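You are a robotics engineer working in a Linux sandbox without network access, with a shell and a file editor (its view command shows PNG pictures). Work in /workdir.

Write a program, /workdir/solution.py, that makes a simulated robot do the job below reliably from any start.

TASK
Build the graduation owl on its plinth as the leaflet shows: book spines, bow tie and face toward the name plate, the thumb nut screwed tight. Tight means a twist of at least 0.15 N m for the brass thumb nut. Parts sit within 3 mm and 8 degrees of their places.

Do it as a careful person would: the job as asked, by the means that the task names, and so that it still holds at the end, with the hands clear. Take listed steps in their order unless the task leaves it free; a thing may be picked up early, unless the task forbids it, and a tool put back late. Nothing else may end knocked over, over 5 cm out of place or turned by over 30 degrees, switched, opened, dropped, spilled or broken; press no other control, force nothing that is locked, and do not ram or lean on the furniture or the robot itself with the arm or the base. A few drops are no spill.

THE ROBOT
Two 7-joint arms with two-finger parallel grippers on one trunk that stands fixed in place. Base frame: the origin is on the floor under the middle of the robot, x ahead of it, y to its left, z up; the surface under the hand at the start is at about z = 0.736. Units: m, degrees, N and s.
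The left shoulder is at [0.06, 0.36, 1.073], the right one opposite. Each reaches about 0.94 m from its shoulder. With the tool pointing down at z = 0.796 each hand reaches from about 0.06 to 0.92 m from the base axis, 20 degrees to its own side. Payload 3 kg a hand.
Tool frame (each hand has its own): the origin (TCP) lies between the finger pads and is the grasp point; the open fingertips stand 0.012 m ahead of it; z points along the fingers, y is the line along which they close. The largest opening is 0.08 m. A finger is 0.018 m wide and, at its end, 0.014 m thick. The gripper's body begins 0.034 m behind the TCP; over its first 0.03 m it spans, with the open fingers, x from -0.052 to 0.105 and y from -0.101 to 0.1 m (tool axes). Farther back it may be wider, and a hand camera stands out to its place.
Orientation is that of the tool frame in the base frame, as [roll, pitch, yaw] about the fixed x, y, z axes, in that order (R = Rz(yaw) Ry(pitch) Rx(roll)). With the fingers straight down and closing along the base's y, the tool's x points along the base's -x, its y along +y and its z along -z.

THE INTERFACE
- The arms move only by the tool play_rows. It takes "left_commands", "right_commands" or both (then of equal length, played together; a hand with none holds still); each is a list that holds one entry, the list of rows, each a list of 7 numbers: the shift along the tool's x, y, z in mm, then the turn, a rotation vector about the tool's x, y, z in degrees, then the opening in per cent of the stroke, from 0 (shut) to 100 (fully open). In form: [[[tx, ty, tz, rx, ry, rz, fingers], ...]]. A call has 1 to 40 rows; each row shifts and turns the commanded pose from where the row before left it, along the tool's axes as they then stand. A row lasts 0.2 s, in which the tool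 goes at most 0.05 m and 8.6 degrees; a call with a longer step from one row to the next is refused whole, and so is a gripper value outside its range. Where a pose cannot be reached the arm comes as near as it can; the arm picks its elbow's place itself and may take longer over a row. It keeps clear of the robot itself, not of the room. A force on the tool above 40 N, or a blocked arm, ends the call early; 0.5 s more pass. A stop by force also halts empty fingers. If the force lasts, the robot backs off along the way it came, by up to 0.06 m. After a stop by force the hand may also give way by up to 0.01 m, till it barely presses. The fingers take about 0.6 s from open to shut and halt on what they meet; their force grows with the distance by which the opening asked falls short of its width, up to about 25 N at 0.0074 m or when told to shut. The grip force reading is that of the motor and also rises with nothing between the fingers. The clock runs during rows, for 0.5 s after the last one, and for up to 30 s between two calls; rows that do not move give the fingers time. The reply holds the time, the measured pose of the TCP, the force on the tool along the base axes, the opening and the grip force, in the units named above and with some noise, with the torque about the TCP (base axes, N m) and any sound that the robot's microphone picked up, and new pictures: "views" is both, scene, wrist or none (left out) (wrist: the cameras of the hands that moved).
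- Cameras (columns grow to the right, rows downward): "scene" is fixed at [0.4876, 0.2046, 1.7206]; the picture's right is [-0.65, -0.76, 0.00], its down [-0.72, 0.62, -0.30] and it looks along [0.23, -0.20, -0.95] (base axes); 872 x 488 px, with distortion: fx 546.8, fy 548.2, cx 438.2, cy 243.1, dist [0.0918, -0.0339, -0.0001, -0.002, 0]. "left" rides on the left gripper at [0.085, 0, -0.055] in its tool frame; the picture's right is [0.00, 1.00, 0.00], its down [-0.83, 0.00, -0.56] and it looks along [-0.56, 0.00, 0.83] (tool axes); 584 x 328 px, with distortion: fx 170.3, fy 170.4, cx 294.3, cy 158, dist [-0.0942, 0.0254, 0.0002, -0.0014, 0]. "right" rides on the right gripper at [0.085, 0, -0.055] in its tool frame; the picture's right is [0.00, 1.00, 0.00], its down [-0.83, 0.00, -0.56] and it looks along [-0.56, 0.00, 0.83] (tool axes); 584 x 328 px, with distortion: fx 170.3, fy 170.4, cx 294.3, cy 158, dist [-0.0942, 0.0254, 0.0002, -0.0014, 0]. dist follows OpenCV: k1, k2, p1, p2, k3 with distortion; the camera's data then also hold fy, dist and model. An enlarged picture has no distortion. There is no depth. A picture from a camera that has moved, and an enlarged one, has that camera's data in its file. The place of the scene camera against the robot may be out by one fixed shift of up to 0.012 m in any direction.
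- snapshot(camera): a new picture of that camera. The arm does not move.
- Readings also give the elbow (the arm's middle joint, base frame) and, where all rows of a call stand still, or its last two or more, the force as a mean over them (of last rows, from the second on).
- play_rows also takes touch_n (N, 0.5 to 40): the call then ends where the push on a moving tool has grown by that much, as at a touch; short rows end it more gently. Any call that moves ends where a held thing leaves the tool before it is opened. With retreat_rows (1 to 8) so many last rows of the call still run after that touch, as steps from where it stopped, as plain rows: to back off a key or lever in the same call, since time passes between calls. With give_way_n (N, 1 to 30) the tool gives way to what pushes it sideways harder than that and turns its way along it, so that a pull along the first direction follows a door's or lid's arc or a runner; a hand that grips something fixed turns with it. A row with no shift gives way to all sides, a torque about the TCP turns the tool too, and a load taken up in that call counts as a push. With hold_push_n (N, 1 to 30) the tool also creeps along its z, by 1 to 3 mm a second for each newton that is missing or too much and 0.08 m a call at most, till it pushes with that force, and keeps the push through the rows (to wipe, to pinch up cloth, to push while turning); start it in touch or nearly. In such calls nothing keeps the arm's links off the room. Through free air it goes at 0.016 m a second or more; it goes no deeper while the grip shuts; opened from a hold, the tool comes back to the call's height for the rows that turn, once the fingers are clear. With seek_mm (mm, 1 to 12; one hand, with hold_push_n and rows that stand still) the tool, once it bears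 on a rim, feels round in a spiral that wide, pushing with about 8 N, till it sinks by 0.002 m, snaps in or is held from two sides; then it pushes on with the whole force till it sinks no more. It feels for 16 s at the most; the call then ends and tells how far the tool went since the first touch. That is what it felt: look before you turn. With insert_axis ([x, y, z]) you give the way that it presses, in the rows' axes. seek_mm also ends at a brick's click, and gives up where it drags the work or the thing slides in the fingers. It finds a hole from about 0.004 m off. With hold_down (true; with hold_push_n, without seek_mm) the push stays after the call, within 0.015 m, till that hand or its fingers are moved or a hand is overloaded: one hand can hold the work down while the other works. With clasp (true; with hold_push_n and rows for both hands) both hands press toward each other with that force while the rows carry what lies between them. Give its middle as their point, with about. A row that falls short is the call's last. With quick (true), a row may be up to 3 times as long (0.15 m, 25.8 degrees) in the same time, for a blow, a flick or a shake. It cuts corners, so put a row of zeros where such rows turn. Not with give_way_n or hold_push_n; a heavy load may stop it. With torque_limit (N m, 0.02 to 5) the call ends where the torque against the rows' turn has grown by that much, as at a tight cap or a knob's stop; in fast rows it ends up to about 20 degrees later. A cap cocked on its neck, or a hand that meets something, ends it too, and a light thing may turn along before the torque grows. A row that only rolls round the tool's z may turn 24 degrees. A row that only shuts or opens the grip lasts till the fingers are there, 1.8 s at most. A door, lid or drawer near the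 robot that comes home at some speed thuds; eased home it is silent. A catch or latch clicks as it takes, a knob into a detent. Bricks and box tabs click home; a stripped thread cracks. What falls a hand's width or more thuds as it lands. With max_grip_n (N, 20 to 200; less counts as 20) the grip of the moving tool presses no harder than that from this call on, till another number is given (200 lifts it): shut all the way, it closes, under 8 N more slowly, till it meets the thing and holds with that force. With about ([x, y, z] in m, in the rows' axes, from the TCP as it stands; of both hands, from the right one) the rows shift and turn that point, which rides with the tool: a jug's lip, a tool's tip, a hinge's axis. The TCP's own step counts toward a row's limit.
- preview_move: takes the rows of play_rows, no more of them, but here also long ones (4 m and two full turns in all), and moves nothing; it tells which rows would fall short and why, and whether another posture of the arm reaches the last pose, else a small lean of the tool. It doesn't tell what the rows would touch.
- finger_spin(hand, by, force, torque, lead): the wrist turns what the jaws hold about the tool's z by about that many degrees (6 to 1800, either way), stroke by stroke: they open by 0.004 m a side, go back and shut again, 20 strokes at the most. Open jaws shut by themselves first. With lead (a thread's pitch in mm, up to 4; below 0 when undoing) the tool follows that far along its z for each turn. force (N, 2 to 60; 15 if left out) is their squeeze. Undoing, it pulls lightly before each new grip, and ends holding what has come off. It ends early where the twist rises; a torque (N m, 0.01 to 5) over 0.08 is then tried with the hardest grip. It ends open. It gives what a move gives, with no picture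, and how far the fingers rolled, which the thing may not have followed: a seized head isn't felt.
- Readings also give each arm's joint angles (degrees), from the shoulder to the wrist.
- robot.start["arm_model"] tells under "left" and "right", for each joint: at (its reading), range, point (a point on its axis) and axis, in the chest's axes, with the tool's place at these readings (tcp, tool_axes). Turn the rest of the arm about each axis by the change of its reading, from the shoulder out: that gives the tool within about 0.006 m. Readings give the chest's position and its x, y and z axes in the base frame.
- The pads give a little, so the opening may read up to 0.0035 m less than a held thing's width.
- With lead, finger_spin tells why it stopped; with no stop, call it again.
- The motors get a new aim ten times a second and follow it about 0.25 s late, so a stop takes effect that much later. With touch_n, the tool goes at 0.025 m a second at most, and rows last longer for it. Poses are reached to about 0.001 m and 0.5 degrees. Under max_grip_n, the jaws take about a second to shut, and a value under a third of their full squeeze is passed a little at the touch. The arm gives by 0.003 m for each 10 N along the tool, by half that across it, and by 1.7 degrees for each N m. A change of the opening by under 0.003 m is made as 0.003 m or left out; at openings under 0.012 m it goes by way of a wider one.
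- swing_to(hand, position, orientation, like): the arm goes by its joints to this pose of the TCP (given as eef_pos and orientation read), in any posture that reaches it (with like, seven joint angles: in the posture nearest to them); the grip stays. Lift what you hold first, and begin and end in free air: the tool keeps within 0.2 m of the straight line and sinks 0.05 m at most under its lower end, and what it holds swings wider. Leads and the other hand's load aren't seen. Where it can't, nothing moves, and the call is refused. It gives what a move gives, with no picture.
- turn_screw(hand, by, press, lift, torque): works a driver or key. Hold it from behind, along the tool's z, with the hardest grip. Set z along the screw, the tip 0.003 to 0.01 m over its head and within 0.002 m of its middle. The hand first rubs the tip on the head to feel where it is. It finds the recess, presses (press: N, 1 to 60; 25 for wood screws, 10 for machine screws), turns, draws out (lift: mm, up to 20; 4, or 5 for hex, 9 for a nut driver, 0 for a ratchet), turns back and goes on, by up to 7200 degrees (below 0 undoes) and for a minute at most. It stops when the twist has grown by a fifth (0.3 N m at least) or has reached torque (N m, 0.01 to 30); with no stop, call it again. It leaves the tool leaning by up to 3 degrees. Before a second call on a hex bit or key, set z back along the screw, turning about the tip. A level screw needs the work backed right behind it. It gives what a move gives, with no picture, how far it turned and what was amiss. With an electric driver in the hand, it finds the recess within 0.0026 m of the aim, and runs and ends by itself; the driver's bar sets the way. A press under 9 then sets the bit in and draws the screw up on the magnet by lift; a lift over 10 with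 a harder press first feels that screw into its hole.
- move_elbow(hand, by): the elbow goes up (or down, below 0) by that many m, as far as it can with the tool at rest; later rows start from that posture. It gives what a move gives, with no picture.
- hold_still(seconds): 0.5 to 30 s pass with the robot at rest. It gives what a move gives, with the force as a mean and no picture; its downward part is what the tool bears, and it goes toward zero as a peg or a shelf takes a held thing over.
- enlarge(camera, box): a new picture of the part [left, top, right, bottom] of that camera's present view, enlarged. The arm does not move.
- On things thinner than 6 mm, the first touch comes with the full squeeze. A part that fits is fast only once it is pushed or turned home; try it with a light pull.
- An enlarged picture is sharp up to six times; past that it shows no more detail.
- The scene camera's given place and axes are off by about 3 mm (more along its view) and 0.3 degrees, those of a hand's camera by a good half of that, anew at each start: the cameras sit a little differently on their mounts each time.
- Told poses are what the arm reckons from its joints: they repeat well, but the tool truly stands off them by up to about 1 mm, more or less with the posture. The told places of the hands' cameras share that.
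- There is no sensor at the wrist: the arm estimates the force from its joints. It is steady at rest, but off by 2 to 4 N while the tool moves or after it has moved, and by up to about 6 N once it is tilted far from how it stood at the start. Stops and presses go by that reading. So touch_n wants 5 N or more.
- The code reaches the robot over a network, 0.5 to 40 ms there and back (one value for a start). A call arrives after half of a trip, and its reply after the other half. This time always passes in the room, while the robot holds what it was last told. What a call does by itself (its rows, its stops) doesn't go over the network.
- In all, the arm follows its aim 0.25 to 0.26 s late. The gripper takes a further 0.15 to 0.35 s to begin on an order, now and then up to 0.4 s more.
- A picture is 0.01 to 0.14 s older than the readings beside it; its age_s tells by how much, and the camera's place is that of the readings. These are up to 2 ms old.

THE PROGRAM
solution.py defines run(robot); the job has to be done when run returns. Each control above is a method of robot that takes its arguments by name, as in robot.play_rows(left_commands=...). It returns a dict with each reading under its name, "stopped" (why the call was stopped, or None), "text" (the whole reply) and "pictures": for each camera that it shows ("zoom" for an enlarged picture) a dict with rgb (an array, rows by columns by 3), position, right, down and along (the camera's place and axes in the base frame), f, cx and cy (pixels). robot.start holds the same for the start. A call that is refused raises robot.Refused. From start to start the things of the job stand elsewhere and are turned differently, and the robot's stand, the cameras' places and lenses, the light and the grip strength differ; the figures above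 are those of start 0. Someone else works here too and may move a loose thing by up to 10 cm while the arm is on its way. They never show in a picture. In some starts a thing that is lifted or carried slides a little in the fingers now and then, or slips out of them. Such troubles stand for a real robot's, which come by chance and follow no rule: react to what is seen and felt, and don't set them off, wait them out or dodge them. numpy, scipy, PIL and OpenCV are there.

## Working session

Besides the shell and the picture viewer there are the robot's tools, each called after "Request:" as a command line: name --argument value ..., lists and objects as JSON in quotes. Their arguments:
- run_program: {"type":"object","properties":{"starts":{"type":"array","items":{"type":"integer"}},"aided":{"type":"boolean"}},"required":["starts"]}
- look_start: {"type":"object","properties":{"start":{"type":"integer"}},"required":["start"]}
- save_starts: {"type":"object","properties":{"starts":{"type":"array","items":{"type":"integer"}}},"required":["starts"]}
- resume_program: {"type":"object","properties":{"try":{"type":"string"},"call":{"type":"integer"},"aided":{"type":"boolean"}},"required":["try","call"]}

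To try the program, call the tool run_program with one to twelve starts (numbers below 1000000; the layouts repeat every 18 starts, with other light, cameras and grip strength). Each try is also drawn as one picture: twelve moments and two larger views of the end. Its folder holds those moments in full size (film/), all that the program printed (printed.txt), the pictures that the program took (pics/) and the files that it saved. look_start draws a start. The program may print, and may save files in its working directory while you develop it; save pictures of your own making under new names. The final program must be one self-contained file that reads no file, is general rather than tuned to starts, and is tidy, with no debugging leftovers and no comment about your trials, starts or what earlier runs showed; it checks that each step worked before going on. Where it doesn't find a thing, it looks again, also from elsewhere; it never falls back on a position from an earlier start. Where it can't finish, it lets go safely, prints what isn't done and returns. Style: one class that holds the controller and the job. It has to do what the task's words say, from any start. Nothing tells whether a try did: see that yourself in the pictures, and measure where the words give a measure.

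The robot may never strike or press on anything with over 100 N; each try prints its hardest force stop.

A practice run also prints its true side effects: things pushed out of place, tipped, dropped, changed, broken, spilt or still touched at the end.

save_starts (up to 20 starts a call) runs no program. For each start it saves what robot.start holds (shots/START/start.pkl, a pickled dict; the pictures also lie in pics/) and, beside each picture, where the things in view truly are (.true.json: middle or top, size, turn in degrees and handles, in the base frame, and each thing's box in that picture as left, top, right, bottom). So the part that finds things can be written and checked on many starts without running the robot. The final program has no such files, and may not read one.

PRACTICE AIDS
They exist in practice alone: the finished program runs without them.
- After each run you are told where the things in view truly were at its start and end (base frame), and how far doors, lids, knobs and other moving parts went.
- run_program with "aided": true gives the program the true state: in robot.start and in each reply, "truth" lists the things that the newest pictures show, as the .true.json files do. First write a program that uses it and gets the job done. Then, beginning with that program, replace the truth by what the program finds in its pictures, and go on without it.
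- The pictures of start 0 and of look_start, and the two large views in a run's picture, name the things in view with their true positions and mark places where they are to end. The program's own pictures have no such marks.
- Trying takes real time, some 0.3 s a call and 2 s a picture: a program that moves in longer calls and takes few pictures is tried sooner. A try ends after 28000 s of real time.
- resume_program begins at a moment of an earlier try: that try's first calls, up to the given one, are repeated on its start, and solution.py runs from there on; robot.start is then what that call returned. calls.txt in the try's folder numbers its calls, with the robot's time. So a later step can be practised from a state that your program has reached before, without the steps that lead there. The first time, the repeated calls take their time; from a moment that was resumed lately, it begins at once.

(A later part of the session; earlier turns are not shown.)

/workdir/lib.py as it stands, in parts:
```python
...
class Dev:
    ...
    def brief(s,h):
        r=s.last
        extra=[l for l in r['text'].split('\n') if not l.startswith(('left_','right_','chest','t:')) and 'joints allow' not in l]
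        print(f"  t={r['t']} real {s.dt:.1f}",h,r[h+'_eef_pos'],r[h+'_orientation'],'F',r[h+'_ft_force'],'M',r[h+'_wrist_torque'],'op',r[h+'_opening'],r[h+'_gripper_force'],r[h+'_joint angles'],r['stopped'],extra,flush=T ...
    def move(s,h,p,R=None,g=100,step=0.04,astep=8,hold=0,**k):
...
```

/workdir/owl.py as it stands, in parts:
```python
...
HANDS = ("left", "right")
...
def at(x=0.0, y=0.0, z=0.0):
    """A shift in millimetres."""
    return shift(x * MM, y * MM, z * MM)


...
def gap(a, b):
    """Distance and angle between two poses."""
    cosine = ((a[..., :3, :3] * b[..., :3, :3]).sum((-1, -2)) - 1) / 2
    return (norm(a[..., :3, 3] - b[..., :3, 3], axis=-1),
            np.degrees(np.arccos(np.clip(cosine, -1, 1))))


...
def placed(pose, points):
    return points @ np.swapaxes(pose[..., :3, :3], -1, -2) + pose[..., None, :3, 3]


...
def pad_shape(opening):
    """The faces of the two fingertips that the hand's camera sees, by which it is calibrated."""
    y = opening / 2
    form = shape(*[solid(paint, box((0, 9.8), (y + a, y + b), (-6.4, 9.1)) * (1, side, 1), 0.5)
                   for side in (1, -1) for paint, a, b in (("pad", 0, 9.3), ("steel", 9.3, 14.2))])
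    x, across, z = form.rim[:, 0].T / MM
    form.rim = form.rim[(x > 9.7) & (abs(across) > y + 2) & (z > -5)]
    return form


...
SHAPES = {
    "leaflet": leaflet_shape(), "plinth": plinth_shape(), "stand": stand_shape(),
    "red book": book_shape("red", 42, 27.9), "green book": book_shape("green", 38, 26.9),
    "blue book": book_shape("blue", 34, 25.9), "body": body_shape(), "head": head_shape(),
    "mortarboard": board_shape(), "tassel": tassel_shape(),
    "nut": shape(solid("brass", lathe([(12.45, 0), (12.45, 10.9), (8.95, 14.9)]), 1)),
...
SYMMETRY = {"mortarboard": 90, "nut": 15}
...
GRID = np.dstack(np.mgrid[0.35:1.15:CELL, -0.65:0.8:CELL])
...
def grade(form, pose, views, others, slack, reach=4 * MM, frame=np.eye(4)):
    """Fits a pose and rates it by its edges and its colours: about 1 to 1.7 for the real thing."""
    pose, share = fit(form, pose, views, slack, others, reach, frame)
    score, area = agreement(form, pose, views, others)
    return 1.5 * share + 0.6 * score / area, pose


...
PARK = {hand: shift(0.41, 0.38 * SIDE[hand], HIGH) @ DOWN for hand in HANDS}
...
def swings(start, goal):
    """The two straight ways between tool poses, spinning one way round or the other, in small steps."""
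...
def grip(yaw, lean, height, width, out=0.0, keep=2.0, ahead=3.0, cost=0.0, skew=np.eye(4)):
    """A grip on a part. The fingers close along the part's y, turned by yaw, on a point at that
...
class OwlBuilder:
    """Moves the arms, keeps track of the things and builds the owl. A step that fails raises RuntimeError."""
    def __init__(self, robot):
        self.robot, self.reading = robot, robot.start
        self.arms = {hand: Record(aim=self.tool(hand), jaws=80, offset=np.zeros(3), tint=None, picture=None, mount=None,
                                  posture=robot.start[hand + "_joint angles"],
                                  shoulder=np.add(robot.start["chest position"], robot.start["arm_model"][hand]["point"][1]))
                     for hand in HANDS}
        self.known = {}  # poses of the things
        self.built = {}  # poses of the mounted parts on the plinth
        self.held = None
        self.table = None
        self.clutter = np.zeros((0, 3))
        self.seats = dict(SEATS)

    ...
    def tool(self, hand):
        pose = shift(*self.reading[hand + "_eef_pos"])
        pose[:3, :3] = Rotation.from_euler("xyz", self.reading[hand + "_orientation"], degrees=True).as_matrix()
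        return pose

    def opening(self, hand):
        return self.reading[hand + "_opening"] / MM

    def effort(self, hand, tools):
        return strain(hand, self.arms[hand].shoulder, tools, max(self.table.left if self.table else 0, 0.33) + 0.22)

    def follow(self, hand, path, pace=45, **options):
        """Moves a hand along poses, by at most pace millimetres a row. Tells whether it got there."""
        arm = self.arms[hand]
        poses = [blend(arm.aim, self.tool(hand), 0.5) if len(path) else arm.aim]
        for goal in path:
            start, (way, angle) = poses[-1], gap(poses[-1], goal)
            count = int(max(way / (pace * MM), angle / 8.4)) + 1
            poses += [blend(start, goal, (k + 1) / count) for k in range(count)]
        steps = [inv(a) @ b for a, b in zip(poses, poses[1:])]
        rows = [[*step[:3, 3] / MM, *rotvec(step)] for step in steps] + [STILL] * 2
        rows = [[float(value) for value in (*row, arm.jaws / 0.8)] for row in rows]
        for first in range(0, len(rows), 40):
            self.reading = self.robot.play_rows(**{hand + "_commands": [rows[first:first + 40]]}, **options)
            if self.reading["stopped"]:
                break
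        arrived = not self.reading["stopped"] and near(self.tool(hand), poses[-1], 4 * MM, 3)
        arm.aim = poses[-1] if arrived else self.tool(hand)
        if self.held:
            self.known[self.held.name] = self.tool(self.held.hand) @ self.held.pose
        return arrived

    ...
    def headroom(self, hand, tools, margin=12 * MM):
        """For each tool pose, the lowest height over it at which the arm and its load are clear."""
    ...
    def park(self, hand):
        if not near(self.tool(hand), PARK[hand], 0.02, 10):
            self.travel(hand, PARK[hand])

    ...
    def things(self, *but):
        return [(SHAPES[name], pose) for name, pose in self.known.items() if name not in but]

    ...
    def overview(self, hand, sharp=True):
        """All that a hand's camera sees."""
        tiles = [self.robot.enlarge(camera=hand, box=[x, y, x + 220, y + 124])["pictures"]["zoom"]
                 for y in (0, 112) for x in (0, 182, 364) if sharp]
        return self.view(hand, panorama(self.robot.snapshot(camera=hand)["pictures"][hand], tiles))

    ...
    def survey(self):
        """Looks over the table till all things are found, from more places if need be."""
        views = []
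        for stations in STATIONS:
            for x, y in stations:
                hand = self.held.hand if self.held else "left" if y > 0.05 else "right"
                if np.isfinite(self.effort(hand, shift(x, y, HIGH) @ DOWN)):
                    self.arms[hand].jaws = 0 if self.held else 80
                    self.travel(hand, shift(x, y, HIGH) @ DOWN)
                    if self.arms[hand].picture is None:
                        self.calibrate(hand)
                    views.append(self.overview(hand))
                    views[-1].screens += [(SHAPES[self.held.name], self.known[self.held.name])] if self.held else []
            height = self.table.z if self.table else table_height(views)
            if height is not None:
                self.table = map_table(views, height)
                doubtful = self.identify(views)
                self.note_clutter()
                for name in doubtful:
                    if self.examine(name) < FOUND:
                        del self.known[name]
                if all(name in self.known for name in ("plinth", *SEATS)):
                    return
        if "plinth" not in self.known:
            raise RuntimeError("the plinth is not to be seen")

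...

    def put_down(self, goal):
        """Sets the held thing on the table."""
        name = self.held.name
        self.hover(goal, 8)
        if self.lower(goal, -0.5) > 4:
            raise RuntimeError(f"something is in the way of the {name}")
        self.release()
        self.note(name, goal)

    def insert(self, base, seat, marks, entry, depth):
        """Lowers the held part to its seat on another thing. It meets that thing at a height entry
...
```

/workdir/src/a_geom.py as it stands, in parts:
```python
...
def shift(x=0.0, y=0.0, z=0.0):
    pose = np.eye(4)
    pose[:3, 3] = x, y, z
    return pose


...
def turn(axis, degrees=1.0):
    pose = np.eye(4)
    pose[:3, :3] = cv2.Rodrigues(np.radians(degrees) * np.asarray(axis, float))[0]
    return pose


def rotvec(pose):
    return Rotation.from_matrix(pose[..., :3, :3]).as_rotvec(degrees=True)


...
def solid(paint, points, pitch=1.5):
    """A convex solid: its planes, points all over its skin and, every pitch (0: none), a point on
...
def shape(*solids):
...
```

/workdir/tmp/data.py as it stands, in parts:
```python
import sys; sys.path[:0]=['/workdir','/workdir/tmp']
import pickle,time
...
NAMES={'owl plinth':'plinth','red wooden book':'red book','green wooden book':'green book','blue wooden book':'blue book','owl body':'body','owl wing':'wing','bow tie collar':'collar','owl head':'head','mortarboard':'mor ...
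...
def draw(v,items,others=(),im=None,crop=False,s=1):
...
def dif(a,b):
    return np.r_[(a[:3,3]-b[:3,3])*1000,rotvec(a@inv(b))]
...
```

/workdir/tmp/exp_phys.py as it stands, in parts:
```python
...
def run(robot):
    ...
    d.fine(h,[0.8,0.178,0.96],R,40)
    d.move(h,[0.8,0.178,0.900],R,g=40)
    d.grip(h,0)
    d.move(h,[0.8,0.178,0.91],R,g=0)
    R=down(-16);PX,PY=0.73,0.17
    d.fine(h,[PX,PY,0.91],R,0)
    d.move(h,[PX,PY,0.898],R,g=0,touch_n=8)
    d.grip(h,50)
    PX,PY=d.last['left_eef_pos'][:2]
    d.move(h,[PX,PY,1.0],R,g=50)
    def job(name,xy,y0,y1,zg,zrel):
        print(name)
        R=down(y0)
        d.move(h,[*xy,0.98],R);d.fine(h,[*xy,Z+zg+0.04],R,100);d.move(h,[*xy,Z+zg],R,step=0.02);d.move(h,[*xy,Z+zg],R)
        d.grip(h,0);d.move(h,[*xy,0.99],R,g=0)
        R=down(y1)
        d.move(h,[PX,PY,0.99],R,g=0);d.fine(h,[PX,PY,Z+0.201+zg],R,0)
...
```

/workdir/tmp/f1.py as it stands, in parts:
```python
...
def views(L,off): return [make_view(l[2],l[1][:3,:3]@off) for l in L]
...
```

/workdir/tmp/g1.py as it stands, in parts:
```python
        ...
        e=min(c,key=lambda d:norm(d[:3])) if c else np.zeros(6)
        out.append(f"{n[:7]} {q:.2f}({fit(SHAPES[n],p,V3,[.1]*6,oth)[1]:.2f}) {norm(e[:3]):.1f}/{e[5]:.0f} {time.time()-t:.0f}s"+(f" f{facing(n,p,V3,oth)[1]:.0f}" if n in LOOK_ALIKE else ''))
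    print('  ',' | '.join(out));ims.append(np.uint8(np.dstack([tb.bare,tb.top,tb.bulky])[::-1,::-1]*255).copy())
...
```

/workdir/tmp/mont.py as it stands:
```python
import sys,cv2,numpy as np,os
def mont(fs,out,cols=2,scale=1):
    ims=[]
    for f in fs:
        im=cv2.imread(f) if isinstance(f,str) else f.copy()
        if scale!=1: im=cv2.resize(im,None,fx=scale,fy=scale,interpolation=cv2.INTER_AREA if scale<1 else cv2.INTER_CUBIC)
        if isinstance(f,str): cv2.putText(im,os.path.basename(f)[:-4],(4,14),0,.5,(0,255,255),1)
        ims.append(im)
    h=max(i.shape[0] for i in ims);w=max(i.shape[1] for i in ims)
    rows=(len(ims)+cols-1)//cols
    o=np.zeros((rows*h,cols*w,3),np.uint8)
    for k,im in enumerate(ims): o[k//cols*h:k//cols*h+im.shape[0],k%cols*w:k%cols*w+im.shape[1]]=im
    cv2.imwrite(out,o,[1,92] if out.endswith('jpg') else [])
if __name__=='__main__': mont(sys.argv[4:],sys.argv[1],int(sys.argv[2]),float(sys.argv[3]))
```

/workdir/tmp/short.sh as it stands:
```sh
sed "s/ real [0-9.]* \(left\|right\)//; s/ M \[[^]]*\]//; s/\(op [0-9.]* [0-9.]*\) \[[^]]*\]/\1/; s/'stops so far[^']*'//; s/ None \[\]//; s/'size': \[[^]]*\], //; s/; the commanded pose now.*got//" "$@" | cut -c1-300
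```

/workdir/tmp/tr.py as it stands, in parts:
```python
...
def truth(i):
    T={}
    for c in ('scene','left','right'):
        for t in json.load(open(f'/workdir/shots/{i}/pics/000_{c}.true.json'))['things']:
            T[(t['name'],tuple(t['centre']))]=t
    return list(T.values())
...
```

```bash
cd /workdir && cat > dev.py <<'EOF'
"""Development wrapper: logs, compares with truth, saves overlays."""
import sys,os,time,pickle,traceback
sys.path[:0]=['/workdir','/workdir/tmp']
import owl
from owl import *
from data import NAMES,draw,dif
np.set_printoptions(precision=1,suppress=True,linewidth=200)
class Spy:
    def __init__(s,robot,log): s.r=robot;s.start=robot.start;s.Refused=robot.Refused;s.truth={};s.log=log;s.n=0;s.t=0;s.note(robot.start)
    def note(s,r):
        T={}
        for t in r.get('truth') or []:
            if t['name'] in NAMES: T.setdefault(NAMES[t['name']],[]).append(t)
        s.truth.update(T); s.t=r.get('t',s.t)
    def __getattr__(s,name):
        def f(**k):
            r=getattr(s.r,name)(**k);s.n+=1;s.note(r)
            extra=[l[:230] for l in r['text'].split('\n') if l and not l.startswith(('left_','right_','chest','t:','stops so far')) and 'joints allow' not in l]
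            if name not in('snapshot','enlarge') and (extra or r['stopped']): s.log('!!',name,extra or r['stopped'])
            return r
        return f
def fmt(p):
    if not isinstance(p,np.ndarray) or p.shape!=(4,4):
        if isinstance(p,Record) and hasattr(p,'width'):
            g=p.pose;return f"grip(z{g[:3,2]} x{g[:3,0]} at{g[:3,3]*1000})"
        if isinstance(p,Record) and hasattr(p,'cost'): return ' '.join(f'{k}={fmt(v)}' for k,v in vars(p).items())
        if isinstance(p,(float,np.floating)): return f'{p:.2f}'
        if isinstance(p,(list,Record)): return '..'
        return str(p)
    return f"({p[0,3]*1e3:.1f},{p[1,3]*1e3:.1f},{p[2,3]*1e3:.1f} y{np.degrees(np.arctan2(p[1,0],p[0,0])):.1f} t{np.degrees(np.arccos(np.clip(p[2,2],-1,1))):.1f})"
class Dev(OwlBuilder):
    depth=0
    def __init__(s,robot):
        s.f=open('log.txt','w');s.t0=time.time();s.k=0;s.cases=[];s.store={};os.makedirs('ov',exist_ok=True)
        super().__init__(Spy(robot,s.log))
    def log(s,*a): print(f'{s.robot.n:4d} {s.robot.t:4.0f}'+' '*s.depth,*a,file=s.f,flush=True)
    def err(s,name):
        T=s.robot.truth.get(name.replace('second ',''))
        if not T or name not in s.known or name=='leaflet': return ''
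        p=s.known[name];m=placed(p,SHAPES[name].middle[None])[0];t=min(T,key=lambda t:norm(t['centre']-m));sym=SYMMETRY.get(name,360)
        e=(m-t['centre'])*1000
        return f"err[{e[0]:.1f} {e[1]:.1f} {e[2]:.1f} y{(np.degrees(np.arctan2(p[1,0],p[0,0]))-t['yaw']+sym/2)%sym-sym/2:.0f} T{t['tilt']}]"
    def case(s,kind,name,views,guess):
        if not views or name not in s.known: return ''
        s.k+=1
        for v in views:
            if id(v) not in s.store: s.store[id(v)]=(v,dict(vars(v),rgb=cv2.imencode('.png',np.uint8(np.clip(v.rgb*160,0,255)))[1],maps={},screens=[([q.corners for q in f.solids],p) for f,p in v.screens]))
        s.cases.append(dict(k=s.k,kind=kind,name=name,views=[id(v) for v in views],guess=guess,known=dict(s.known),built=dict(s.built),truth=dict(s.robot.truth),held=s.held and dict(vars(s.held)),tools={h:s.tool(h) for h in HANDS},z=s.table.z))
        ims=[draw(v,[(SHAPES[name],s.known[name])],s.things(name)) for v in views[-4:]]
        from mont import mont
        mont(ims,f'ov/{s.k:03d}.jpg',min(2,len(ims)))
        q=grade(SHAPES[name],s.known[name],views,s.things(name),[.05]*6,.001)[0]
        for v in views: v.maps={}
        return f'#{s.k} q{q:.2f}'
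    def measure(s,name,views,*a,**k):
        g=s.known[name]
        try: return super().measure(name,views,*a,**k)
        finally: s.log('measure',name,s.case('measure',name,views,g),fmt(s.known[name]),'moved',dif(s.known[name],g),s.err(name))
    def close_up(s,hand,name):
        v=super().close_up(hand,name);s.recent=getattr(s,'recent',[])[-3:]+[v];return v
    def check_grasp(s,*a,**k):
        h=s.held;b=h.pose;g=h.prior;r='FAIL'
        try: r=super().check_grasp(*a,**k);return r
        finally: s.log('grasp',r,s.case('grasp',h.name,s.recent[-1:],g),'moved',dif(h.pose,b),fmt(s.known[h.name]),s.err(h.name),f'op{s.opening(h.hand):.1f}')
    def examine(s,name,*a):
        g=s.known[name];s.recent=[];q=super().examine(name,*a);s.log('examine',name,f'{q:.2f}',s.case('examine',name,s.recent,g),fmt(s.known[name]),s.err(name));return q
    def identify(s,views):
        t=time.time();r=super().identify(views);s.log('identify',f'{time.time()-t:.0f}s z{s.table.z:.4f} left{s.table.left:.2f}','doubt',r,'missing',[n for n in SHAPES if n not in s.known],s.case('survey','plinth',views,None))
        s.log('  ',' '.join(n[:4]+s.err(n)[3:] for n in s.known));return r
    def calibrate(s,hand):
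        super().calibrate(hand);s.log('calibrate',hand,s.arms[hand].offset*1000)
    def follow(s,hand,path,*a,**k):
        r=super().follow(hand,path,*a,**k)
        if not r: s.log('follow FAILED',hand,fmt(s.tool(hand)),'aim',fmt(path[-1]) if len(path) else '',s.reading[hand+'_joint angles'],s.reading[hand+'_ft_force'])
        return r
    def save(s):
        pickle.dump(dict(cases=s.cases,views={k:v[1] for k,v in s.store.items()}),open('cases.pkl','wb'))
        s.log('END real',round(time.time()-s.t0),'built',len(s.built))
def traced(name,before=False):
    def f(s,*a,**k):
        t=time.time()
        if before: s.log(name.upper(),*map(fmt,a))
        s.depth+=1
        try: r=getattr(OwlBuilder,name)(s,*a,**k)
        except Exception as e:
            if not hasattr(e,'seen'): e.seen=1;s.log('RAISED',repr(e),[f'{x.name}:{x.lineno}' for x in traceback.extract_tb(e.__traceback__) if 'owl.py' in x.filename])
            raise
        finally: s.depth-=1
        if not before: s.log(name,*map(fmt,a),'->',fmt(r),f'{time.time()-t:.0f}s')
        return r
    if hasattr(OwlBuilder,name): setattr(Dev,name,f)
for n in('plan','lower'): traced(n)
for n in('add','survey','put_down','mount','recover','tighten','bring_in_reach','inspect'): traced(n,True)
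def run(robot,job='build'):
    d=Dev(robot)
    try: getattr(d,job)() if isinstance(job,str) else job(d)
    finally: d.save()
EOF
cat > solution.py <<'EOF'
import sys; sys.path.insert(0,'/workdir')
from dev import run
EOF
python -c "import solution"
```

```text
(no output)
```

Request:
run_program --starts '[11]' --aided true

```text
start 11: the program ran to its end; ended at 178 s after 263 calls; force stops 3, the hardest at 94 N; side effects: ow book red is still touched; picture: runs/010_start11/film.png
truly, at the start (base frame, m): owl plinth middle [0.643, -0.081, 0.845], turned 179.0 degrees; red wooden book middle [0.638, 0.092, 0.755], turned 120.0 degrees; green wooden book middle [0.622, 0.241, 0.755], turned -30.0 degrees; blue wooden book middle [0.901, 0.217, 0.755], turned -174.0 degrees; owl body middle [0.749, 0.214, 0.773], turned -100.0 degrees; owl wing middle [0.603, -0.245, 0.77], turned -171.0 degrees; owl wing middle [0.759, 0.031, 0.77], turned -106.0 degrees; bow tie collar middle [0.594, -0.341, 0.753], turned -97.0 degrees; owl head middle [0.805, -0.054, 0.767], turned -124.0 degrees; mortarboard middle [0.849, -0.302, 0.755], turned 167.0 degrees; gold tassel middle [0.704, -0.182, 0.783], turned -91.0 degrees; brass thumb nut middle [0.796, -0.189, 0.754], turned 130.0 degrees; wing stand middle [0.669, -0.18, 0.776], turned -91.0 degrees; crayon box middle [0.588, -0.408, 0.76], turned -95.0 degrees; raisin box middle [0.585, -0.503, 0.76], turned -92.0 degrees; gift tray middle [0.813, -0.51, 0.762], turned -92.0 degrees
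truly, at the end (base frame, m): owl plinth middle [0.643, -0.081, 0.845], turned 179.0 degrees; red wooden book middle [0.398, 0.38, 1.011], turned 1.0 degrees; green wooden book middle [0.622, 0.241, 0.755], turned -30.0 degrees; blue wooden book middle [0.901, 0.217, 0.755], turned -174.0 degrees; owl body middle [0.749, 0.214, 0.773], turned -100.0 degrees; owl wing middle [0.603, -0.245, 0.77], turned -171.0 degrees; owl wing middle [0.759, 0.031, 0.77], turned -106.0 degrees; bow tie collar middle [0.594, -0.341, 0.753], turned -97.0 degrees; owl head middle [0.805, -0.054, 0.767], turned -124.0 degrees; mortarboard middle [0.849, -0.302, 0.755], turned 167.0 degrees; gold tassel middle [0.704, -0.182, 0.783], turned -91.0 degrees; brass thumb nut middle [0.796, -0.189, 0.754], turned 130.0 degrees; crayon box middle [0.588, -0.408, 0.76], turned -95.0 degrees; raisin box middle [0.585, -0.503, 0.76], turned -92.0 degrees; sticker box middle [0.582, -0.598, 0.76], turned -89.0 degrees; wing stand middle [0.669, -0.18, 0.776], turned -91.0 degrees
Trouble: the left hand has no free way.
Trouble: the left hand has no free way.
Trouble: the left hand did not get there (stopped in row 8 (left hand): the force on the tool passed its limit at 94 N (the readings are from after the stop); the commanded pose is now the measured one).
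Trouble: the left hand did not get there (stopped in row 8 (left hand): the force on the tool passed its limit at 40 N (the readings are from after the stop); the commanded pose is now the measured one).
Trouble: the left hand did not get there (stopped in row 10 (left hand): the force on the tool passed its limit at 46 N (the readings are from after the stop); the commanded pose is now the measured one).
Not done: red book, green book, blue book, body, wing, second wing, collar, head, mortarboard, tassel, nut
```

```bash
cd /workdir && cut -c1-330 runs/010_start11/log.txt
```

```text
   0    0 SURVEY
   6    9  calibrate left [-1.4  0.4  0. ]
  27   22  calibrate right [ 0.7  1.3 -0.3]
  50   29  identify 5s z0.7457 left0.51 doubt ['plinth'] missing [] #1 q1.28
  50   29     leaf plin[-1.7 0.7 -0.8 y0 T0] stan[-0.8 -0.6 -1.3 y-0 T0] red [-1.1 -0.4 -1.3 y-0 T0] gree[-1.3 0.2 -1.3 y-0 T0] blue[-0.7 -0.4 -1.3 y0 T0] body[-1.2 0.4 -1.3 y-0 T0] head[-0.9 -1.0 -1.3 y3 T0] mort[0.1 -0.5 -1.3 y-0 T0] tass[-1.2 -0.4 -0.9 y-1 T0] nut[-0.2 -0.8 -0.9 y6 T0] coll[-0.3 -1.0 -1.3 y0 T0] wing[-0.7 -0.
  55   48  examine plinth 1.50 #2 q1.49 (643.3,-79.9,745.7 y179.1 t0.0) err[0.3 1.5 -0.8 y0 T0]
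  55   48 ADD red book
  55   48  plan red book .. -> cost=2.78 hand=left grip=grip(z[-0.8  0.  -0.6] x[-0.6  0.   0.8] at[31.   0.  17.5]) goal=(643.3,-79.9,759.7 y179.1 t0.0) last=True 0s
  58   57  measure red book #3 q1.85 (638.5,91.7,746.2 y119.7 t0.1) moved [ 1.6  0.1  0.5 -0.1  0.  -0. ] err[0.5 -0.3 -0.8 y-0 T0]
  60   60  measure red book #4 q1.83 (638.4,91.8,746.8 y119.7 t0.4) moved [-0.1  0.2  0.6 -0.2  0.1  0. ] err[0.4 -0.1 -0.2 y-0 T0]
  65   67  grasp False #5 q1.88 moved [ 1.   0.1 -0.8 -0.1  0.3 -0.7] (638.6,92.0,767.6 y120.1 t0.7) err[0.7 0.1 0.6 y0 T0] op55.8
  65   67  plan red book .. -> cost=1.74 hand=left grip=grip(z[-0.8 -0.  -0.6] x[-0.6  0.   0.8] at[30.7  0.3 16.4]) goal=(643.3,-79.9,759.7 y179.1 t0.0) last=True 0s
  65   67  MOUNT (643.3,-79.9,759.7 y179.1 t0.0)
  65   67   RAISED RuntimeError('the left hand has no free way') ['mount:1403', 'insert:1383', 'sight:1224', 'travel:983']
  65   67 RECOVER
  66   69 SURVEY
  66   69  RAISED RuntimeError('the left hand has no free way') ['survey:1059', 'travel:983']
  66   69 RECOVER
  67   71 SURVEY
  99   86  identify 5s z0.7457 left0.50 doubt ['wing'] missing [] #6 q1.33
  99   86     leaf red [-0.9 0.5 0.1 y-0 T50] plin[-1.9 1.4 0.0 y-0 T0] stan[-1.3 -0.1 -0.6 y-1 T0] gree[-1.2 0.5 -0.3 y-1 T0] blue[-0.2 0.3 -1.1 y-0 T0] body[-0.6 0.9 -0.8 y-0 T0] head[-1.0 -1.1 -1.4 y2 T0] mort[-0.8 -0.1 -1.0 y-0 T0] tass[-1.5 0.1 -0.6 y-1 T0] nut[-0.8 -1.2 -1.0 y6 T0] coll[-0.8 -0.6 -1.0 y0 T0] seco[-0.6 -0.3
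  99   86  examine wing -1.00  (595.0,-246.2,745.5 y-170.7 t0.0) err[-1.3 -0.1 -1.1 y0 T0]
 132  108  !! play_rows ['stopped in row 8 (left hand): the force on the tool passed its limit at 94 N (the readings are from after the stop); the commanded pose is now the measured one']
 132  108  follow FAILED left (596.7,462.2,1040.0 y179.6 t179.7) aim (580.0,480.0,1040.0 y180.0 t180.0) [2.3, 1.5, -13.1, 121.6, 0.2, 56.7, -11.3] [-2.9, -3.6, 1.6]
 132  108  RAISED RuntimeError('the left hand did not get there (stopped in row 8 (left hand): the force on the tool passed its limit at 94 N (the readings are from after the stop); the commanded pose is now the measured one)') ['survey:1059', 'travel:982', 'reach:944']
 132  108 RECOVER
 132  108 SURVEY
 164  121  identify 6s z0.7457 left0.50 doubt ['wing'] missing [] #7 q1.33
 164  121     leaf red [-0.5 0.4 -0.4 y0 T50] plin[-1.9 1.5 0.3 y-0 T0] stan[-1.3 0.3 -0.1 y-1 T0] gree[-1.1 0.5 -0.2 y-1 T0] blue[-0.2 0.2 -1.2 y-0 T0] body[-0.8 0.9 -0.7 y-0 T0] head[-0.5 -1.6 -1.7 y2 T0] mort[-1.2 0.3 -0.6 y-0 T0] tass[-1.5 0.3 -0.3 y-1 T0] nut[-0.6 -1.2 -1.0 y6 T0] coll[-0.8 -0.6 -1.2 y0 T0] seco[-0.4 -0.5 -
 164  121  examine wing -1.00  (595.0,-246.1,745.5 y-170.7 t0.0) err[-1.3 -0.0 -1.1 y0 T0]
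 197  144  !! play_rows ['stopped in row 8 (left hand): the force on the tool passed its limit at 40 N (the readings are from after the stop); the commanded pose is now the measured one']
 197  144  follow FAILED left (595.2,462.1,1038.7 y179.4 t179.8) aim (580.0,480.0,1040.0 y180.0 t180.0) [-1.1, 1.3, -9.7, 122.0, 0.3, 56.5, -11.6] [-2.3, -5.5, -0.5]
 197  144  RAISED RuntimeError('the left hand did not get there (stopped in row 8 (left hand): the force on the tool passed its limit at 40 N (the readings are from after the stop); the commanded pose is now the measured one)') ['survey:1059', 'travel:982', 'reach:944']
 197  144 RECOVER
 197  144 SURVEY
 229  157  identify 2s z0.7457 left0.50 doubt ['wing'] missing [] #8 q1.33
 229  157     leaf red [-0.4 -0.5 0.4 y0 T50] plin[-1.9 1.5 0.3 y-0 T0] stan[-1.3 0.2 -0.1 y-1 T0] gree[-1.1 0.4 -0.2 y-1 T0] blue[-0.0 0.3 -1.2 y-0 T0] body[-0.8 0.9 -0.7 y-0 T0] head[-0.5 -1.7 -1.8 y1 T0] mort[-1.0 0.1 -0.7 y-0 T0] tass[-1.6 0.4 -0.3 y-1 T0] nut[-0.8 -0.9 -0.9 y5 T0] coll[-0.7 -0.6 -1.1 y0 T0] seco[-0.6 -0.4 -
 229  157  examine wing -1.00  (595.0,-246.1,745.5 y-170.8 t0.0) err[-1.3 -0.0 -1.1 y0 T0]
 262  175  !! play_rows ['stopped in row 10 (left hand): the force on the tool passed its limit at 46 N (the readings are from after the stop); the commanded pose is now the measured one']
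 262  175  follow FAILED left (584.9,463.5,1037.4 y175.5 t177.8) aim (580.0,480.0,1040.0 y180.0 t180.0) [-3.5, 0.5, -7.1, 123.0, -2.3, 57.6, -13.9] [-2.1, -4.6, -0.9]
 262  175  RAISED RuntimeError('the left hand did not get there (stopped in row 10 (left hand): the force on the tool passed its limit at 46 N (the readings are from after the stop); the commanded pose is now the measured one)') ['survey:1059', 'travel:982', 'reach:944']
 263  178 END real 207 built 0
```

View /workdir/runs/010_start11/film.png

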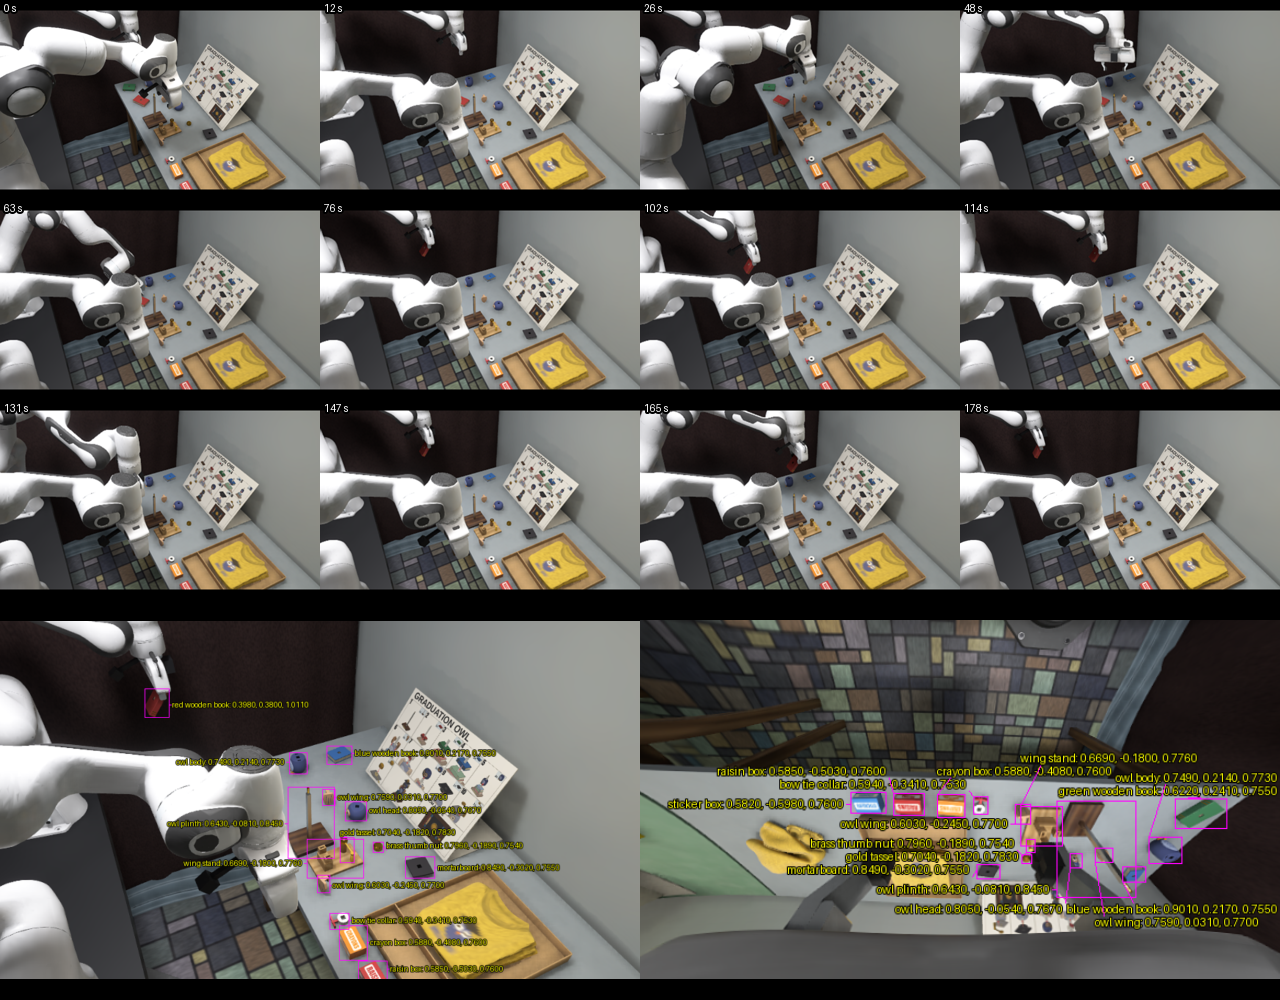

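```bash
cd /workdir && cat > tmp/case.py <<'EOF'
from data import *
import glob
def load(run):
    d=glob.glob(f'/workdir/runs/{run}*')[0]
    D=pickle.load(open(d+'/cases.pkl','rb'));D['by']={c['k']:c for c in D['cases']};return D
def views(D,c):
    out=[]
    for i in c['views']:
        v=dict(D['views'][i]);v['rgb']=cv2.imdecode(v['rgb'],1).astype(np.float32)/160;v['maps']={}
        v['screens']=[(shape(*[solid('any',q*1000,0) for q in f]),p) for f,p in v['screens']]
        out.append(Record(**v))
    return out
def others(c,*but): return [(SHAPES[n],p) for n,p in c['known'].items() if n!=c['name'] and n not in but]
def builder(c,left=.33):
    st=pickle.load(open('/workdir/shots/0/start.pkl','rb'))
    b=OwlBuilder(Record(start=st));b.reading=dict(st);b.known=dict(c['known']);b.built=dict(c['built']);b.held=c['held'] and Record(**c['held'])
    for h in HANDS:
        a=b.arms[h];a.picture=st['pictures'][h];cam=np.eye(4);cam[:3]=np.transpose([a.picture[k] for k in ("right","down","along","position")]);a.mount=inv(b.tool(h))@cam
        b.reading[h+'_eef_pos']=c['tools'][h][:3,3];b.reading[h+'_orientation']=Rotation.from_matrix(c['tools'][h][:3,:3]).as_euler('xyz',degrees=True);a.aim=b.tool(h)
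    if b.held: b.reading[b.held.hand+'_opening']=b.held.width/1000;b.arms[b.held.hand].jaws=0
    b.table=Record(z=c['z'],left=left,bare=(GRID[...,0]>.52)&(GRID[...,0]<.95)&(abs(GRID[...,1])<.33))
    return b
EOF
cd tmp && cat > t1.py <<'EOF'
from case import *
D=load('010');c=D['by'][5];b=builder(c)
print(b.arms['left'].shoulder,b.arms['right'].shoulder)
start=b.tool('left');goal=at(z=210)@b.known['plinth']@inv(b.held.pose)
for g in (goal,PARK['left']):
  for w in swings(start,g):
    print(len(w),gap(w[0],start),gap(w[-1],g),b.effort('left',w), b.headroom('left',w))
print(start,goal)
EOF
python t1.py
```

```text
[0.06 0.36 1.07] [ 0.06 -0.36  1.07]
23 (np.float64(0.0), np.float64(2.4148365394514667e-06)) (np.float64(0.0), np.float64(2.699869328381916e-06)) [0.97 1.06 1.89 1.35 0.91 1.11  inf 2.54  inf 1.87 1.64 1.53 1.61 2.05  inf  inf  inf  inf 0.33 0.96 0.95 0.99 1.33] [0.78 0.79 0.8  0.81 0.82 0.83 0.84 0.84 0.85 0.86 0.87 0.88 0.89 0.9  0.9  0.91 0.96 0.97 0.97 0.97 0.97 0.97 0.97]
83 (np.float64(0.0), np.float64(2.4148365394514667e-06)) (np.float64(0.0), np.float64(2.091309789151873e-06)) [0.97 0.99 1.01 1.04 1.06  inf  inf 2.08 2.04 2.09 2.23 2.51 2.94  inf  inf  inf  inf 1.05 1.09 1.11 1.12 1.1  1.96 1.65 1.17 0.9  0.73 0.45  inf  inf  inf  inf 1.97
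 1.88 1.8  1.73 1.65 1.58 1.52 1.46 1.4  1.35 1.29 1.25 1.21 1.17 1.13 1.1  1.08 1.06 1.04 1.03 1.03 1.04 1.07 1.11 1.17 1.26 1.36 1.5  1.66 1.86 2.09 2.35 2.64 1.01
 0.28 0.32 1.79 1.96  inf 0.99 0.53 0.68 0.85 1.04 0.83 0.9  0.97 1.05 1.14 1.23 1.33] [0.78 0.79 0.79 0.79 0.79 0.8  0.8  0.8  0.8  0.8  0.81 0.81 0.81 0.81 0.82 0.82 0.82 0.82 0.83 0.83 0.83 0.83 0.83 0.84 0.84 0.84 0.84 0.85 0.85 0.85 0.85 0.85 0.86
 0.86 0.86 0.86 0.87 0.87 0.87 0.87 0.88 0.88 0.88 0.88 0.88 0.89 0.89 0.89 0.89 0.9  0.9  0.9  0.9  0.91 0.91 0.91 0.91 0.91 0.92 0.92 0.92 0.92 0.93 0.93 0.93 0.93
 0.94 0.94 0.95 0.95 0.96 0.96 0.96 0.96 0.97 0.97 0.97 0.97 0.97 0.97 0.97 0.97 0.97]
37 (np.float64(0.0), np.float64(2.4148365394514667e-06)) (np.float64(0.0), np.float64(1.7075472925031877e-06)) [0.97 0.89 0.81 0.73  inf 1.9  1.69 1.54 1.47 1.5  0.   0.   0.1  0.08 0.05 0.04 0.06 0.1  0.16 0.23 0.31 0.4  0.49 0.58 0.66 0.72 0.78 0.82 0.85 0.86 0.87 0.86 0.85
 0.82 0.79 0.76 0.72] [0.78 0.79 0.8  0.81 0.81 0.82 0.83 0.83 0.84 0.85 0.85 0.86 0.87 0.88 0.88 0.89 0.9  0.9  0.91 0.92 0.93 0.93 0.94 0.95 0.95 0.96 0.97 0.98 0.98 0.99 1.   1.   1.01
 1.02 1.03 1.03 1.04]
67 (np.float64(0.0), np.float64(2.4148365394514667e-06)) (np.float64(0.0), np.float64(1.7075472925031877e-06)) [0.97 0.92 0.88 0.84 0.8  0.75 0.71  inf  inf 1.92 1.78 1.66 1.53 1.42 1.31 1.2  1.1  1.01 0.92  inf  inf  inf  inf  inf  inf 1.62 0.94 0.49 0.22 0.1  0.07 0.09 0.12
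 0.16 0.19 0.24 0.28 0.33 0.38 0.43 0.48 0.53 0.57 0.61 0.66 0.69 0.73 0.76 0.78 0.81 0.83 0.84 0.85 0.86 0.87 0.87 0.87 0.86 0.85 0.84 0.83 0.81 0.8  0.78 0.76 0.74
 0.72] [0.78 0.79 0.79 0.8  0.8  0.8  0.81 0.81 0.81 0.82 0.82 0.83 0.83 0.83 0.84 0.84 0.85 0.85 0.85 0.86 0.86 0.87 0.87 0.87 0.88 0.88 0.88 0.89 0.89 0.9  0.9  0.9  0.91
 0.91 0.92 0.92 0.92 0.93 0.93 0.94 0.94 0.94 0.95 0.95 0.95 0.96 0.96 0.97 0.97 0.97 0.98 0.98 0.99 0.99 0.99 1.   1.   1.01 1.01 1.01 1.02 1.02 1.02 1.03 1.03 1.04
 1.04]
[[ 0.32 -0.87  0.38  0.62]
 [-0.56 -0.5  -0.67  0.12]
 [ 0.77  0.   -0.64  0.78]
 [ 0.    0.    0.    1.  ]] [[ 0.64 -0.02  0.76  0.61]
 [-0.02 -1.   -0.01 -0.08]
 [ 0.76 -0.01 -0.64  0.97]
 [ 0.    0.    0.    1.  ]]
```

```bash
cd /workdir && cat > solution.py <<'EOF'
import sys; sys.path.insert(0,'/workdir')
import dev
from dev import *
def job(d):
    for h in HANDS: d.park(h)
    rng=np.random.default_rng(int(abs(d.robot.start['left_eef_pos'][0])*1e4));L=[];P=[]
    for h in ('right','left'):
      k=0
      while k<(22 if h=='right' else 10):
        az=rng.uniform(-130,130);tilt=rng.choice([20,35,50,50,55])
        g=shift(rng.uniform(.56,.82),SIDE[h]*rng.uniform(-.15,.2),1.0)@turn(Z,az)@turn(Y,-tilt)@turn(Z,rng.uniform(0,360))@DOWN
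        if not np.isfinite(d.effort(h,g)) or d.effort(h,g)>2.5: continue
        w=min(swings(d.tool(h),g),key=lambda w:np.minimum(d.effort(h,w),8).sum())
        rows=[inv(a)@b for a,b in zip(w[::2],w[2::2])][:40]
        t=time.time();r=d.robot.r.preview_move(**{h+'_commands':[[[*map(float,s[:3,3]*1e3),*map(float,rotvec(s)),100] for s in rows]]})
        d.log('preview',k,f'{time.time()-t:.1f}s',r['text'][:700].replace('\n',' | '));k+=1
        for i in range(0,len(w)-1,10):
            ok=d.follow(h,w[i+2:i+11:2]);L.append((h,k,d.tool(h),d.reading[h+'_joint angles'],d.reading[h+'_elbow'],ok,w[i:i+11]))
            if not ok: break
        d.log('  q',d.reading[h+'_joint angles'],d.reading[h+'_elbow'])
      d.reading=d.robot.swing_to(hand=h,position=list(PARK[h][:3,3]),orientation=[180,0,180],like=d.arms[h].posture);d.arms[h].aim=d.tool(h)
      d.log('  q',d.reading[h+'_joint angles'],d.reading[h+'_elbow'])
    pickle.dump((L,d.robot.start['arm_model'],d.robot.start['chest position']),open('walk.pkl','wb'))
def run(robot): dev.run(robot,job)
EOF
python -c "
import pickle;s=pickle.load(open('shots/0/start.pkl','rb'))
for h in ('left','right'):
  for k,v in s['arm_model'][h].items(): print(h,k,v)"
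```

```text
left at [15.42, 0.35, 5.26, 129.19, -0.05, 50.44, 20.73]
left range [[-164.0, 164.0], [-99.0, 99.0], [-164.0, 164.0], [6.0, 174.0], [-164.0, 164.0], [-33.0, 179.0], [-209.0, 119.0]]
left point [[0.06, 0.36, 0.0], [0.06, 0.36, 0.0], [0.0619, 0.3595, 0.316], [0.139, 0.3304, 0.3155], [0.4652, 0.2072, 0.1347], [0.4652, 0.2072, 0.1347], [0.5476, 0.176, 0.0277]]
left axis [[0.0, 0.0, -1.0], [0.2658, 0.964, 0.0], [-0.0059, 0.0016, -1.0], [0.3531, 0.9356, -0.0006], [-0.7214, 0.2726, 0.6366], [0.3536, 0.9354, 0.0002], [-0.0004, 0.0, 1.0]]
left slides [False, False, False, False, False, False, False]
left tcp [0.5476, 0.176, -0.0723]
left tool_axes [[-1.0, -0.0004, -0.0004], [-0.0004, 1.0, 0.0], [0.0004, 0.0, -1.0]]
right at [6.41, -18.59, 8.2, 138.0, 2.95, 60.45, 12.76]
right range [[-164.0, 164.0], [-99.0, 99.0], [-164.0, 164.0], [6.0, 174.0], [-164.0, 164.0], [-33.0, 179.0], [-209.0, 119.0]]
right point [[0.06, -0.36, 0.0], [0.06, -0.36, 0.0], [-0.0401, -0.3712, 0.2995], [0.0355, -0.3509, 0.3255], [0.4001, -0.2643, 0.2078], [0.4001, -0.2643, 0.2078], [0.4859, -0.245, 0.1008]]
right axis [[0.0, 0.0, 1.0], [-0.1116, 0.9938, 0.0], [-0.3168, -0.0356, 0.9478], [-0.2447, 0.9685, -0.0454], [0.8486, 0.1913, -0.4933], [-0.2203, 0.9754, -0.0007], [0.0, -0.0007, -1.0]]
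right slides [False, False, False, False, False, False, False]
right tcp [0.4859, -0.2451, 0.0008]
right tool_axes [[-1.0, 0.0005, 0.0], [0.0005, 1.0, -0.0007], [0.0, -0.0007, -1.0]]
```

Request:
run_program --starts '[9]' --aided true

```text
start 9: the program ran to its end; ended at 233 s after 160 calls; force stops 0; side effects: none; picture: runs/011_start9/film.png
truly, at the start (base frame, m): owl plinth middle [0.8, 0.178, 0.829], turned -136.0 degrees; red wooden book middle [0.554, 0.433, 0.739], turned 12.0 degrees; green wooden book middle [0.713, 0.283, 0.739], turned -176.0 degrees; blue wooden book middle [0.582, 0.283, 0.739], turned -82.0 degrees; owl body middle [0.666, 0.517, 0.757], turned -21.0 degrees; owl wing middle [0.669, 0.356, 0.754], turned 24.0 degrees; owl wing middle [0.774, 0.37, 0.754], turned -49.0 degrees; bow tie collar middle [0.616, 0.169, 0.737], turned 61.0 degrees; owl head middle [0.697, 0.432, 0.751], turned -3.0 degrees; mortarboard middle [0.763, 0.032, 0.739], turned 169.0 degrees; gold tassel middle [0.669, 0.067, 0.767], turned -96.0 degrees; brass thumb nut middle [0.669, -0.037, 0.738], turned -47.0 degrees; crayon box middle [0.601, -0.157, 0.744], turned -86.0 degrees; raisin box middle [0.612, -0.251, 0.744], turned -83.0 degrees; wing stand middle [0.635, 0.072, 0.76], turned -96.0 degrees; sticker box middle [0.623, -0.345, 0.744], turned -80.0 degrees
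truly, at the end (base frame, m): owl plinth middle [0.8, 0.178, 0.829], turned -136.0 degrees; red wooden book middle [0.554, 0.433, 0.739], turned 12.0 degrees; green wooden book middle [0.713, 0.283, 0.739], turned -176.0 degrees; blue wooden book middle [0.582, 0.283, 0.739], turned -82.0 degrees; owl body middle [0.666, 0.517, 0.757], turned -21.0 degrees; owl wing middle [0.669, 0.356, 0.754], turned 24.0 degrees; owl wing middle [0.774, 0.37, 0.754], turned -49.0 degrees; bow tie collar middle [0.616, 0.169, 0.737], turned 61.0 degrees; owl head middle [0.697, 0.432, 0.751], turned -3.0 degrees; mortarboard middle [0.763, 0.032, 0.739], turned 169.0 degrees; gold tassel middle [0.669, 0.067, 0.767], turned -96.0 degrees; brass thumb nut middle [0.669, -0.037, 0.738], turned -47.0 degrees; sticker box middle [0.623, -0.345, 0.744], turned -80.0 degrees; raisin box middle [0.612, -0.251, 0.744], turned -83.0 degrees; crayon box middle [0.601, -0.157, 0.744], turned -86.0 degrees
```

```bash
cd /workdir && cut -c10-420 runs/011_start9/log.txt | sed 's/Nothing has moved[^|]*//' | head -90
```

```text
 preview 0 0.3s every row is in reach
   q [10.4, 16.4, 4.2, 116.3, -99.5, 11.1, 55.9] [0.224, -0.324, 1.353]
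 preview 1 0.1s every row is in reach
   q [26.5, 40.3, 5.7, 77.0, -56.4, 75.8, 49.9] [0.2951, -0.234, 1.2609]
 preview 2 0.1s every row is in reach
   q [-20.6, 52.2, 52.0, 92.0, 6.7, 8.3, 72.7] [0.346, -0.3981, 1.2259]
 preview 3 0.0s every row is in reach
   q [-43.4, 50.8, 70.3, 103.4, 2.7, 62.6, 46.0] [0.3041, -0.484, 1.2511]
 preview 4 0.1s every row is in reach
   q [7.0, 55.0, 51.9, 71.3, -88.9, 103.4, -169.4] [0.3381, -0.2609, 1.2121]
 preview 5 0.1s every row is in reach
   q [8.9, 64.7, 60.4, 52.1, -71.8, 79.2, 81.5] [0.3481, -0.2419, 1.1711]
 preview 6 0.3s every row is in reach
   q [3.6, 49.3, 56.5, 80.5, -60.3, 123.8, 80.1] [0.324, -0.2741, 1.2449]
 preview 7 0.1s every row is in reach
   q [-19.8, 51.6, 72.1, 94.9, -85.5, 83.2, -22.6] [0.334, -0.3751, 1.2501]
 preview 8 0.3s every row is in reach
   q [8.0, 70.7, 69.1, 56.9, -94.3, 67.4, 101.5] [0.354, -0.2411, 1.1489]
 preview 9 0.1s every row is in reach
   q [-31.5, 76.5, 86.6, 74.4, -75.1, 70.4, -153.4] [0.3661, -0.451, 1.1419]
 preview 10 0.1s every row is in reach
   q [-29.9, 57.5, 85.5, 112.9, -97.3, 72.9, -156.8] [0.3351, -0.4229, 1.2369]
 preview 11 0.3s every row is in reach
   q [-54.1, 64.7, 92.3, 116.1, -85.4, 73.7, 7.6] [0.2939, -0.5421, 1.211]
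 preview 12 0.1s every row is in reach
   q [-28.4, 83.9, 83.8, 86.0, -96.9, 35.4, -66.5] [0.376, -0.4378, 1.098]
 preview 13 0.1s every row is in reach
   q [-36.1, 53.2, 80.4, 109.3, -94.1, 67.0, -114.0] [0.3191, -0.4482, 1.2511]
 preview 14 0.3s every row is in reach
 !! play_rows ['right hand out of reach, approached as far as the arm can: row 2 (row 2: joint 2, 7 at its end (1 is at the shoulder); short by 0.003 m and 6.0 degrees)']
 follow FAILED right (592.4,-106.8,999.7 y127.5 t132.8) aim (580.9,-110.3,1000.0 y103.9 t131.2) [-51.7, 98.7, 99.8, 138.4, -136.1, 96.8, 118.8] [-1.4, -0.2, -1.7]
   q [-51.7, 98.7, 99.8, 138.4, -136.1, 96.8, 118.8] [0.319, -0.5572, 1.039]
 preview 15 0.3s every row is in reach
   q [-49.4, 82.1, 91.3, 110.8, -130.7, 73.2, 83.9] [0.3262, -0.544, 1.118]
 preview 16 0.1s every row is in reach
   q [-35.0, 84.6, 87.4, 80.3, -33.3, 62.7, -77.4] [0.3651, -0.4732, 1.099]
 preview 17 0.1s every row is in reach
   q [-13.7, 36.7, 57.8, 106.7, -75.7, 35.7, 1.8] [0.294, -0.3451, 1.2998]
 preview 18 0.1s every row is in reach
   q [-37.4, 56.3, 58.2, 94.6, -72.6, 12.1, -22.2] [0.3299, -0.4791, 1.2118]
 preview 19 0.1s every row is in reach
   q [-13.5, 48.7, 54.0, 81.6, -77.6, 68.2, -136.9] [0.3379, -0.358, 1.245]
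 preview 20 0.1s every row is in reach
   q [-20.8, 47.1, 73.7, 104.9, -67.7, 56.2, -153.8] [0.319, -0.374, 1.271]
 preview 21 0.1s every row is in reach
   q [-38.4, 33.2, 54.6, 107.6, 24.8, 75.7, 62.7] [0.269, -0.4402, 1.3109]
   q [-3.2, -33.6, -0.1, 155.8, -0.1, 57.7, -3.1] [-0.0459, -0.3541, 1.382]
 preview 0 0.1s every row is in reach
   q [21.6, 21.8, 8.1, 108.8, 72.1, 32.9, -80.9] [0.2351, 0.278, 1.3362]
 preview 1 0.3s every row is in reach
   q [46.2, 21.7, -25.6, 108.8, 2.4, 33.0, -8.8] [0.2139, 0.2508, 1.3388]
 preview 2 0.1s every row is in reach
   q [51.0, 43.8, -28.3, 75.8, -28.1, 82.4, -54.0] [0.261, 0.174, 1.2511]
 preview 3 0.1s every row is in reach
   q [24.5, 35.9, 4.1, 86.4, 33.5, 33.7, -72.3] [0.287, 0.2499, 1.2811]
 preview 4 0.1s every row is in reach
   q [26.9, 57.1, 8.8, 61.4, -20.1, 12.3, -176.8] [0.3311, 0.2091, 1.176]
 preview 5 0.4s every row is in reach
   q [110.3, 40.7, -85.3, 137.4, 53.7, 18.4, 23.3] [0.064, 0.1339, 1.3079]
 preview 6 0.1s every row is in reach
   q [81.2, 26.7, -51.7, 109.9, 5.7, 41.6, -91.6] [0.153, 0.1849, 1.332]
 preview 7 0.3s every row is in reach
   q [29.7, 26.4, -5.0, 102.9, 81.8, 20.6, -171.2] [0.2491, 0.26, 1.3199]
 preview 8 0.1s every row is in reach
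   q [93.5, 67.8, -75.0, 104.6, 50.5, 22.6, 5.0] [0.121, 0.0548, 1.173]
 preview 9 0.1s every row is in reach
   q [77.1, 53.6, -52.9, 79.7, 19.4, 38.8, -80.5] [0.1871, 0.098, 1.2201]
   q [-3.4, -33.8, 0.1, 155.9, 0.0, 57.8, -3.3] [-0.0471, 0.354, 1.3822]
 END real 109 built 0
```

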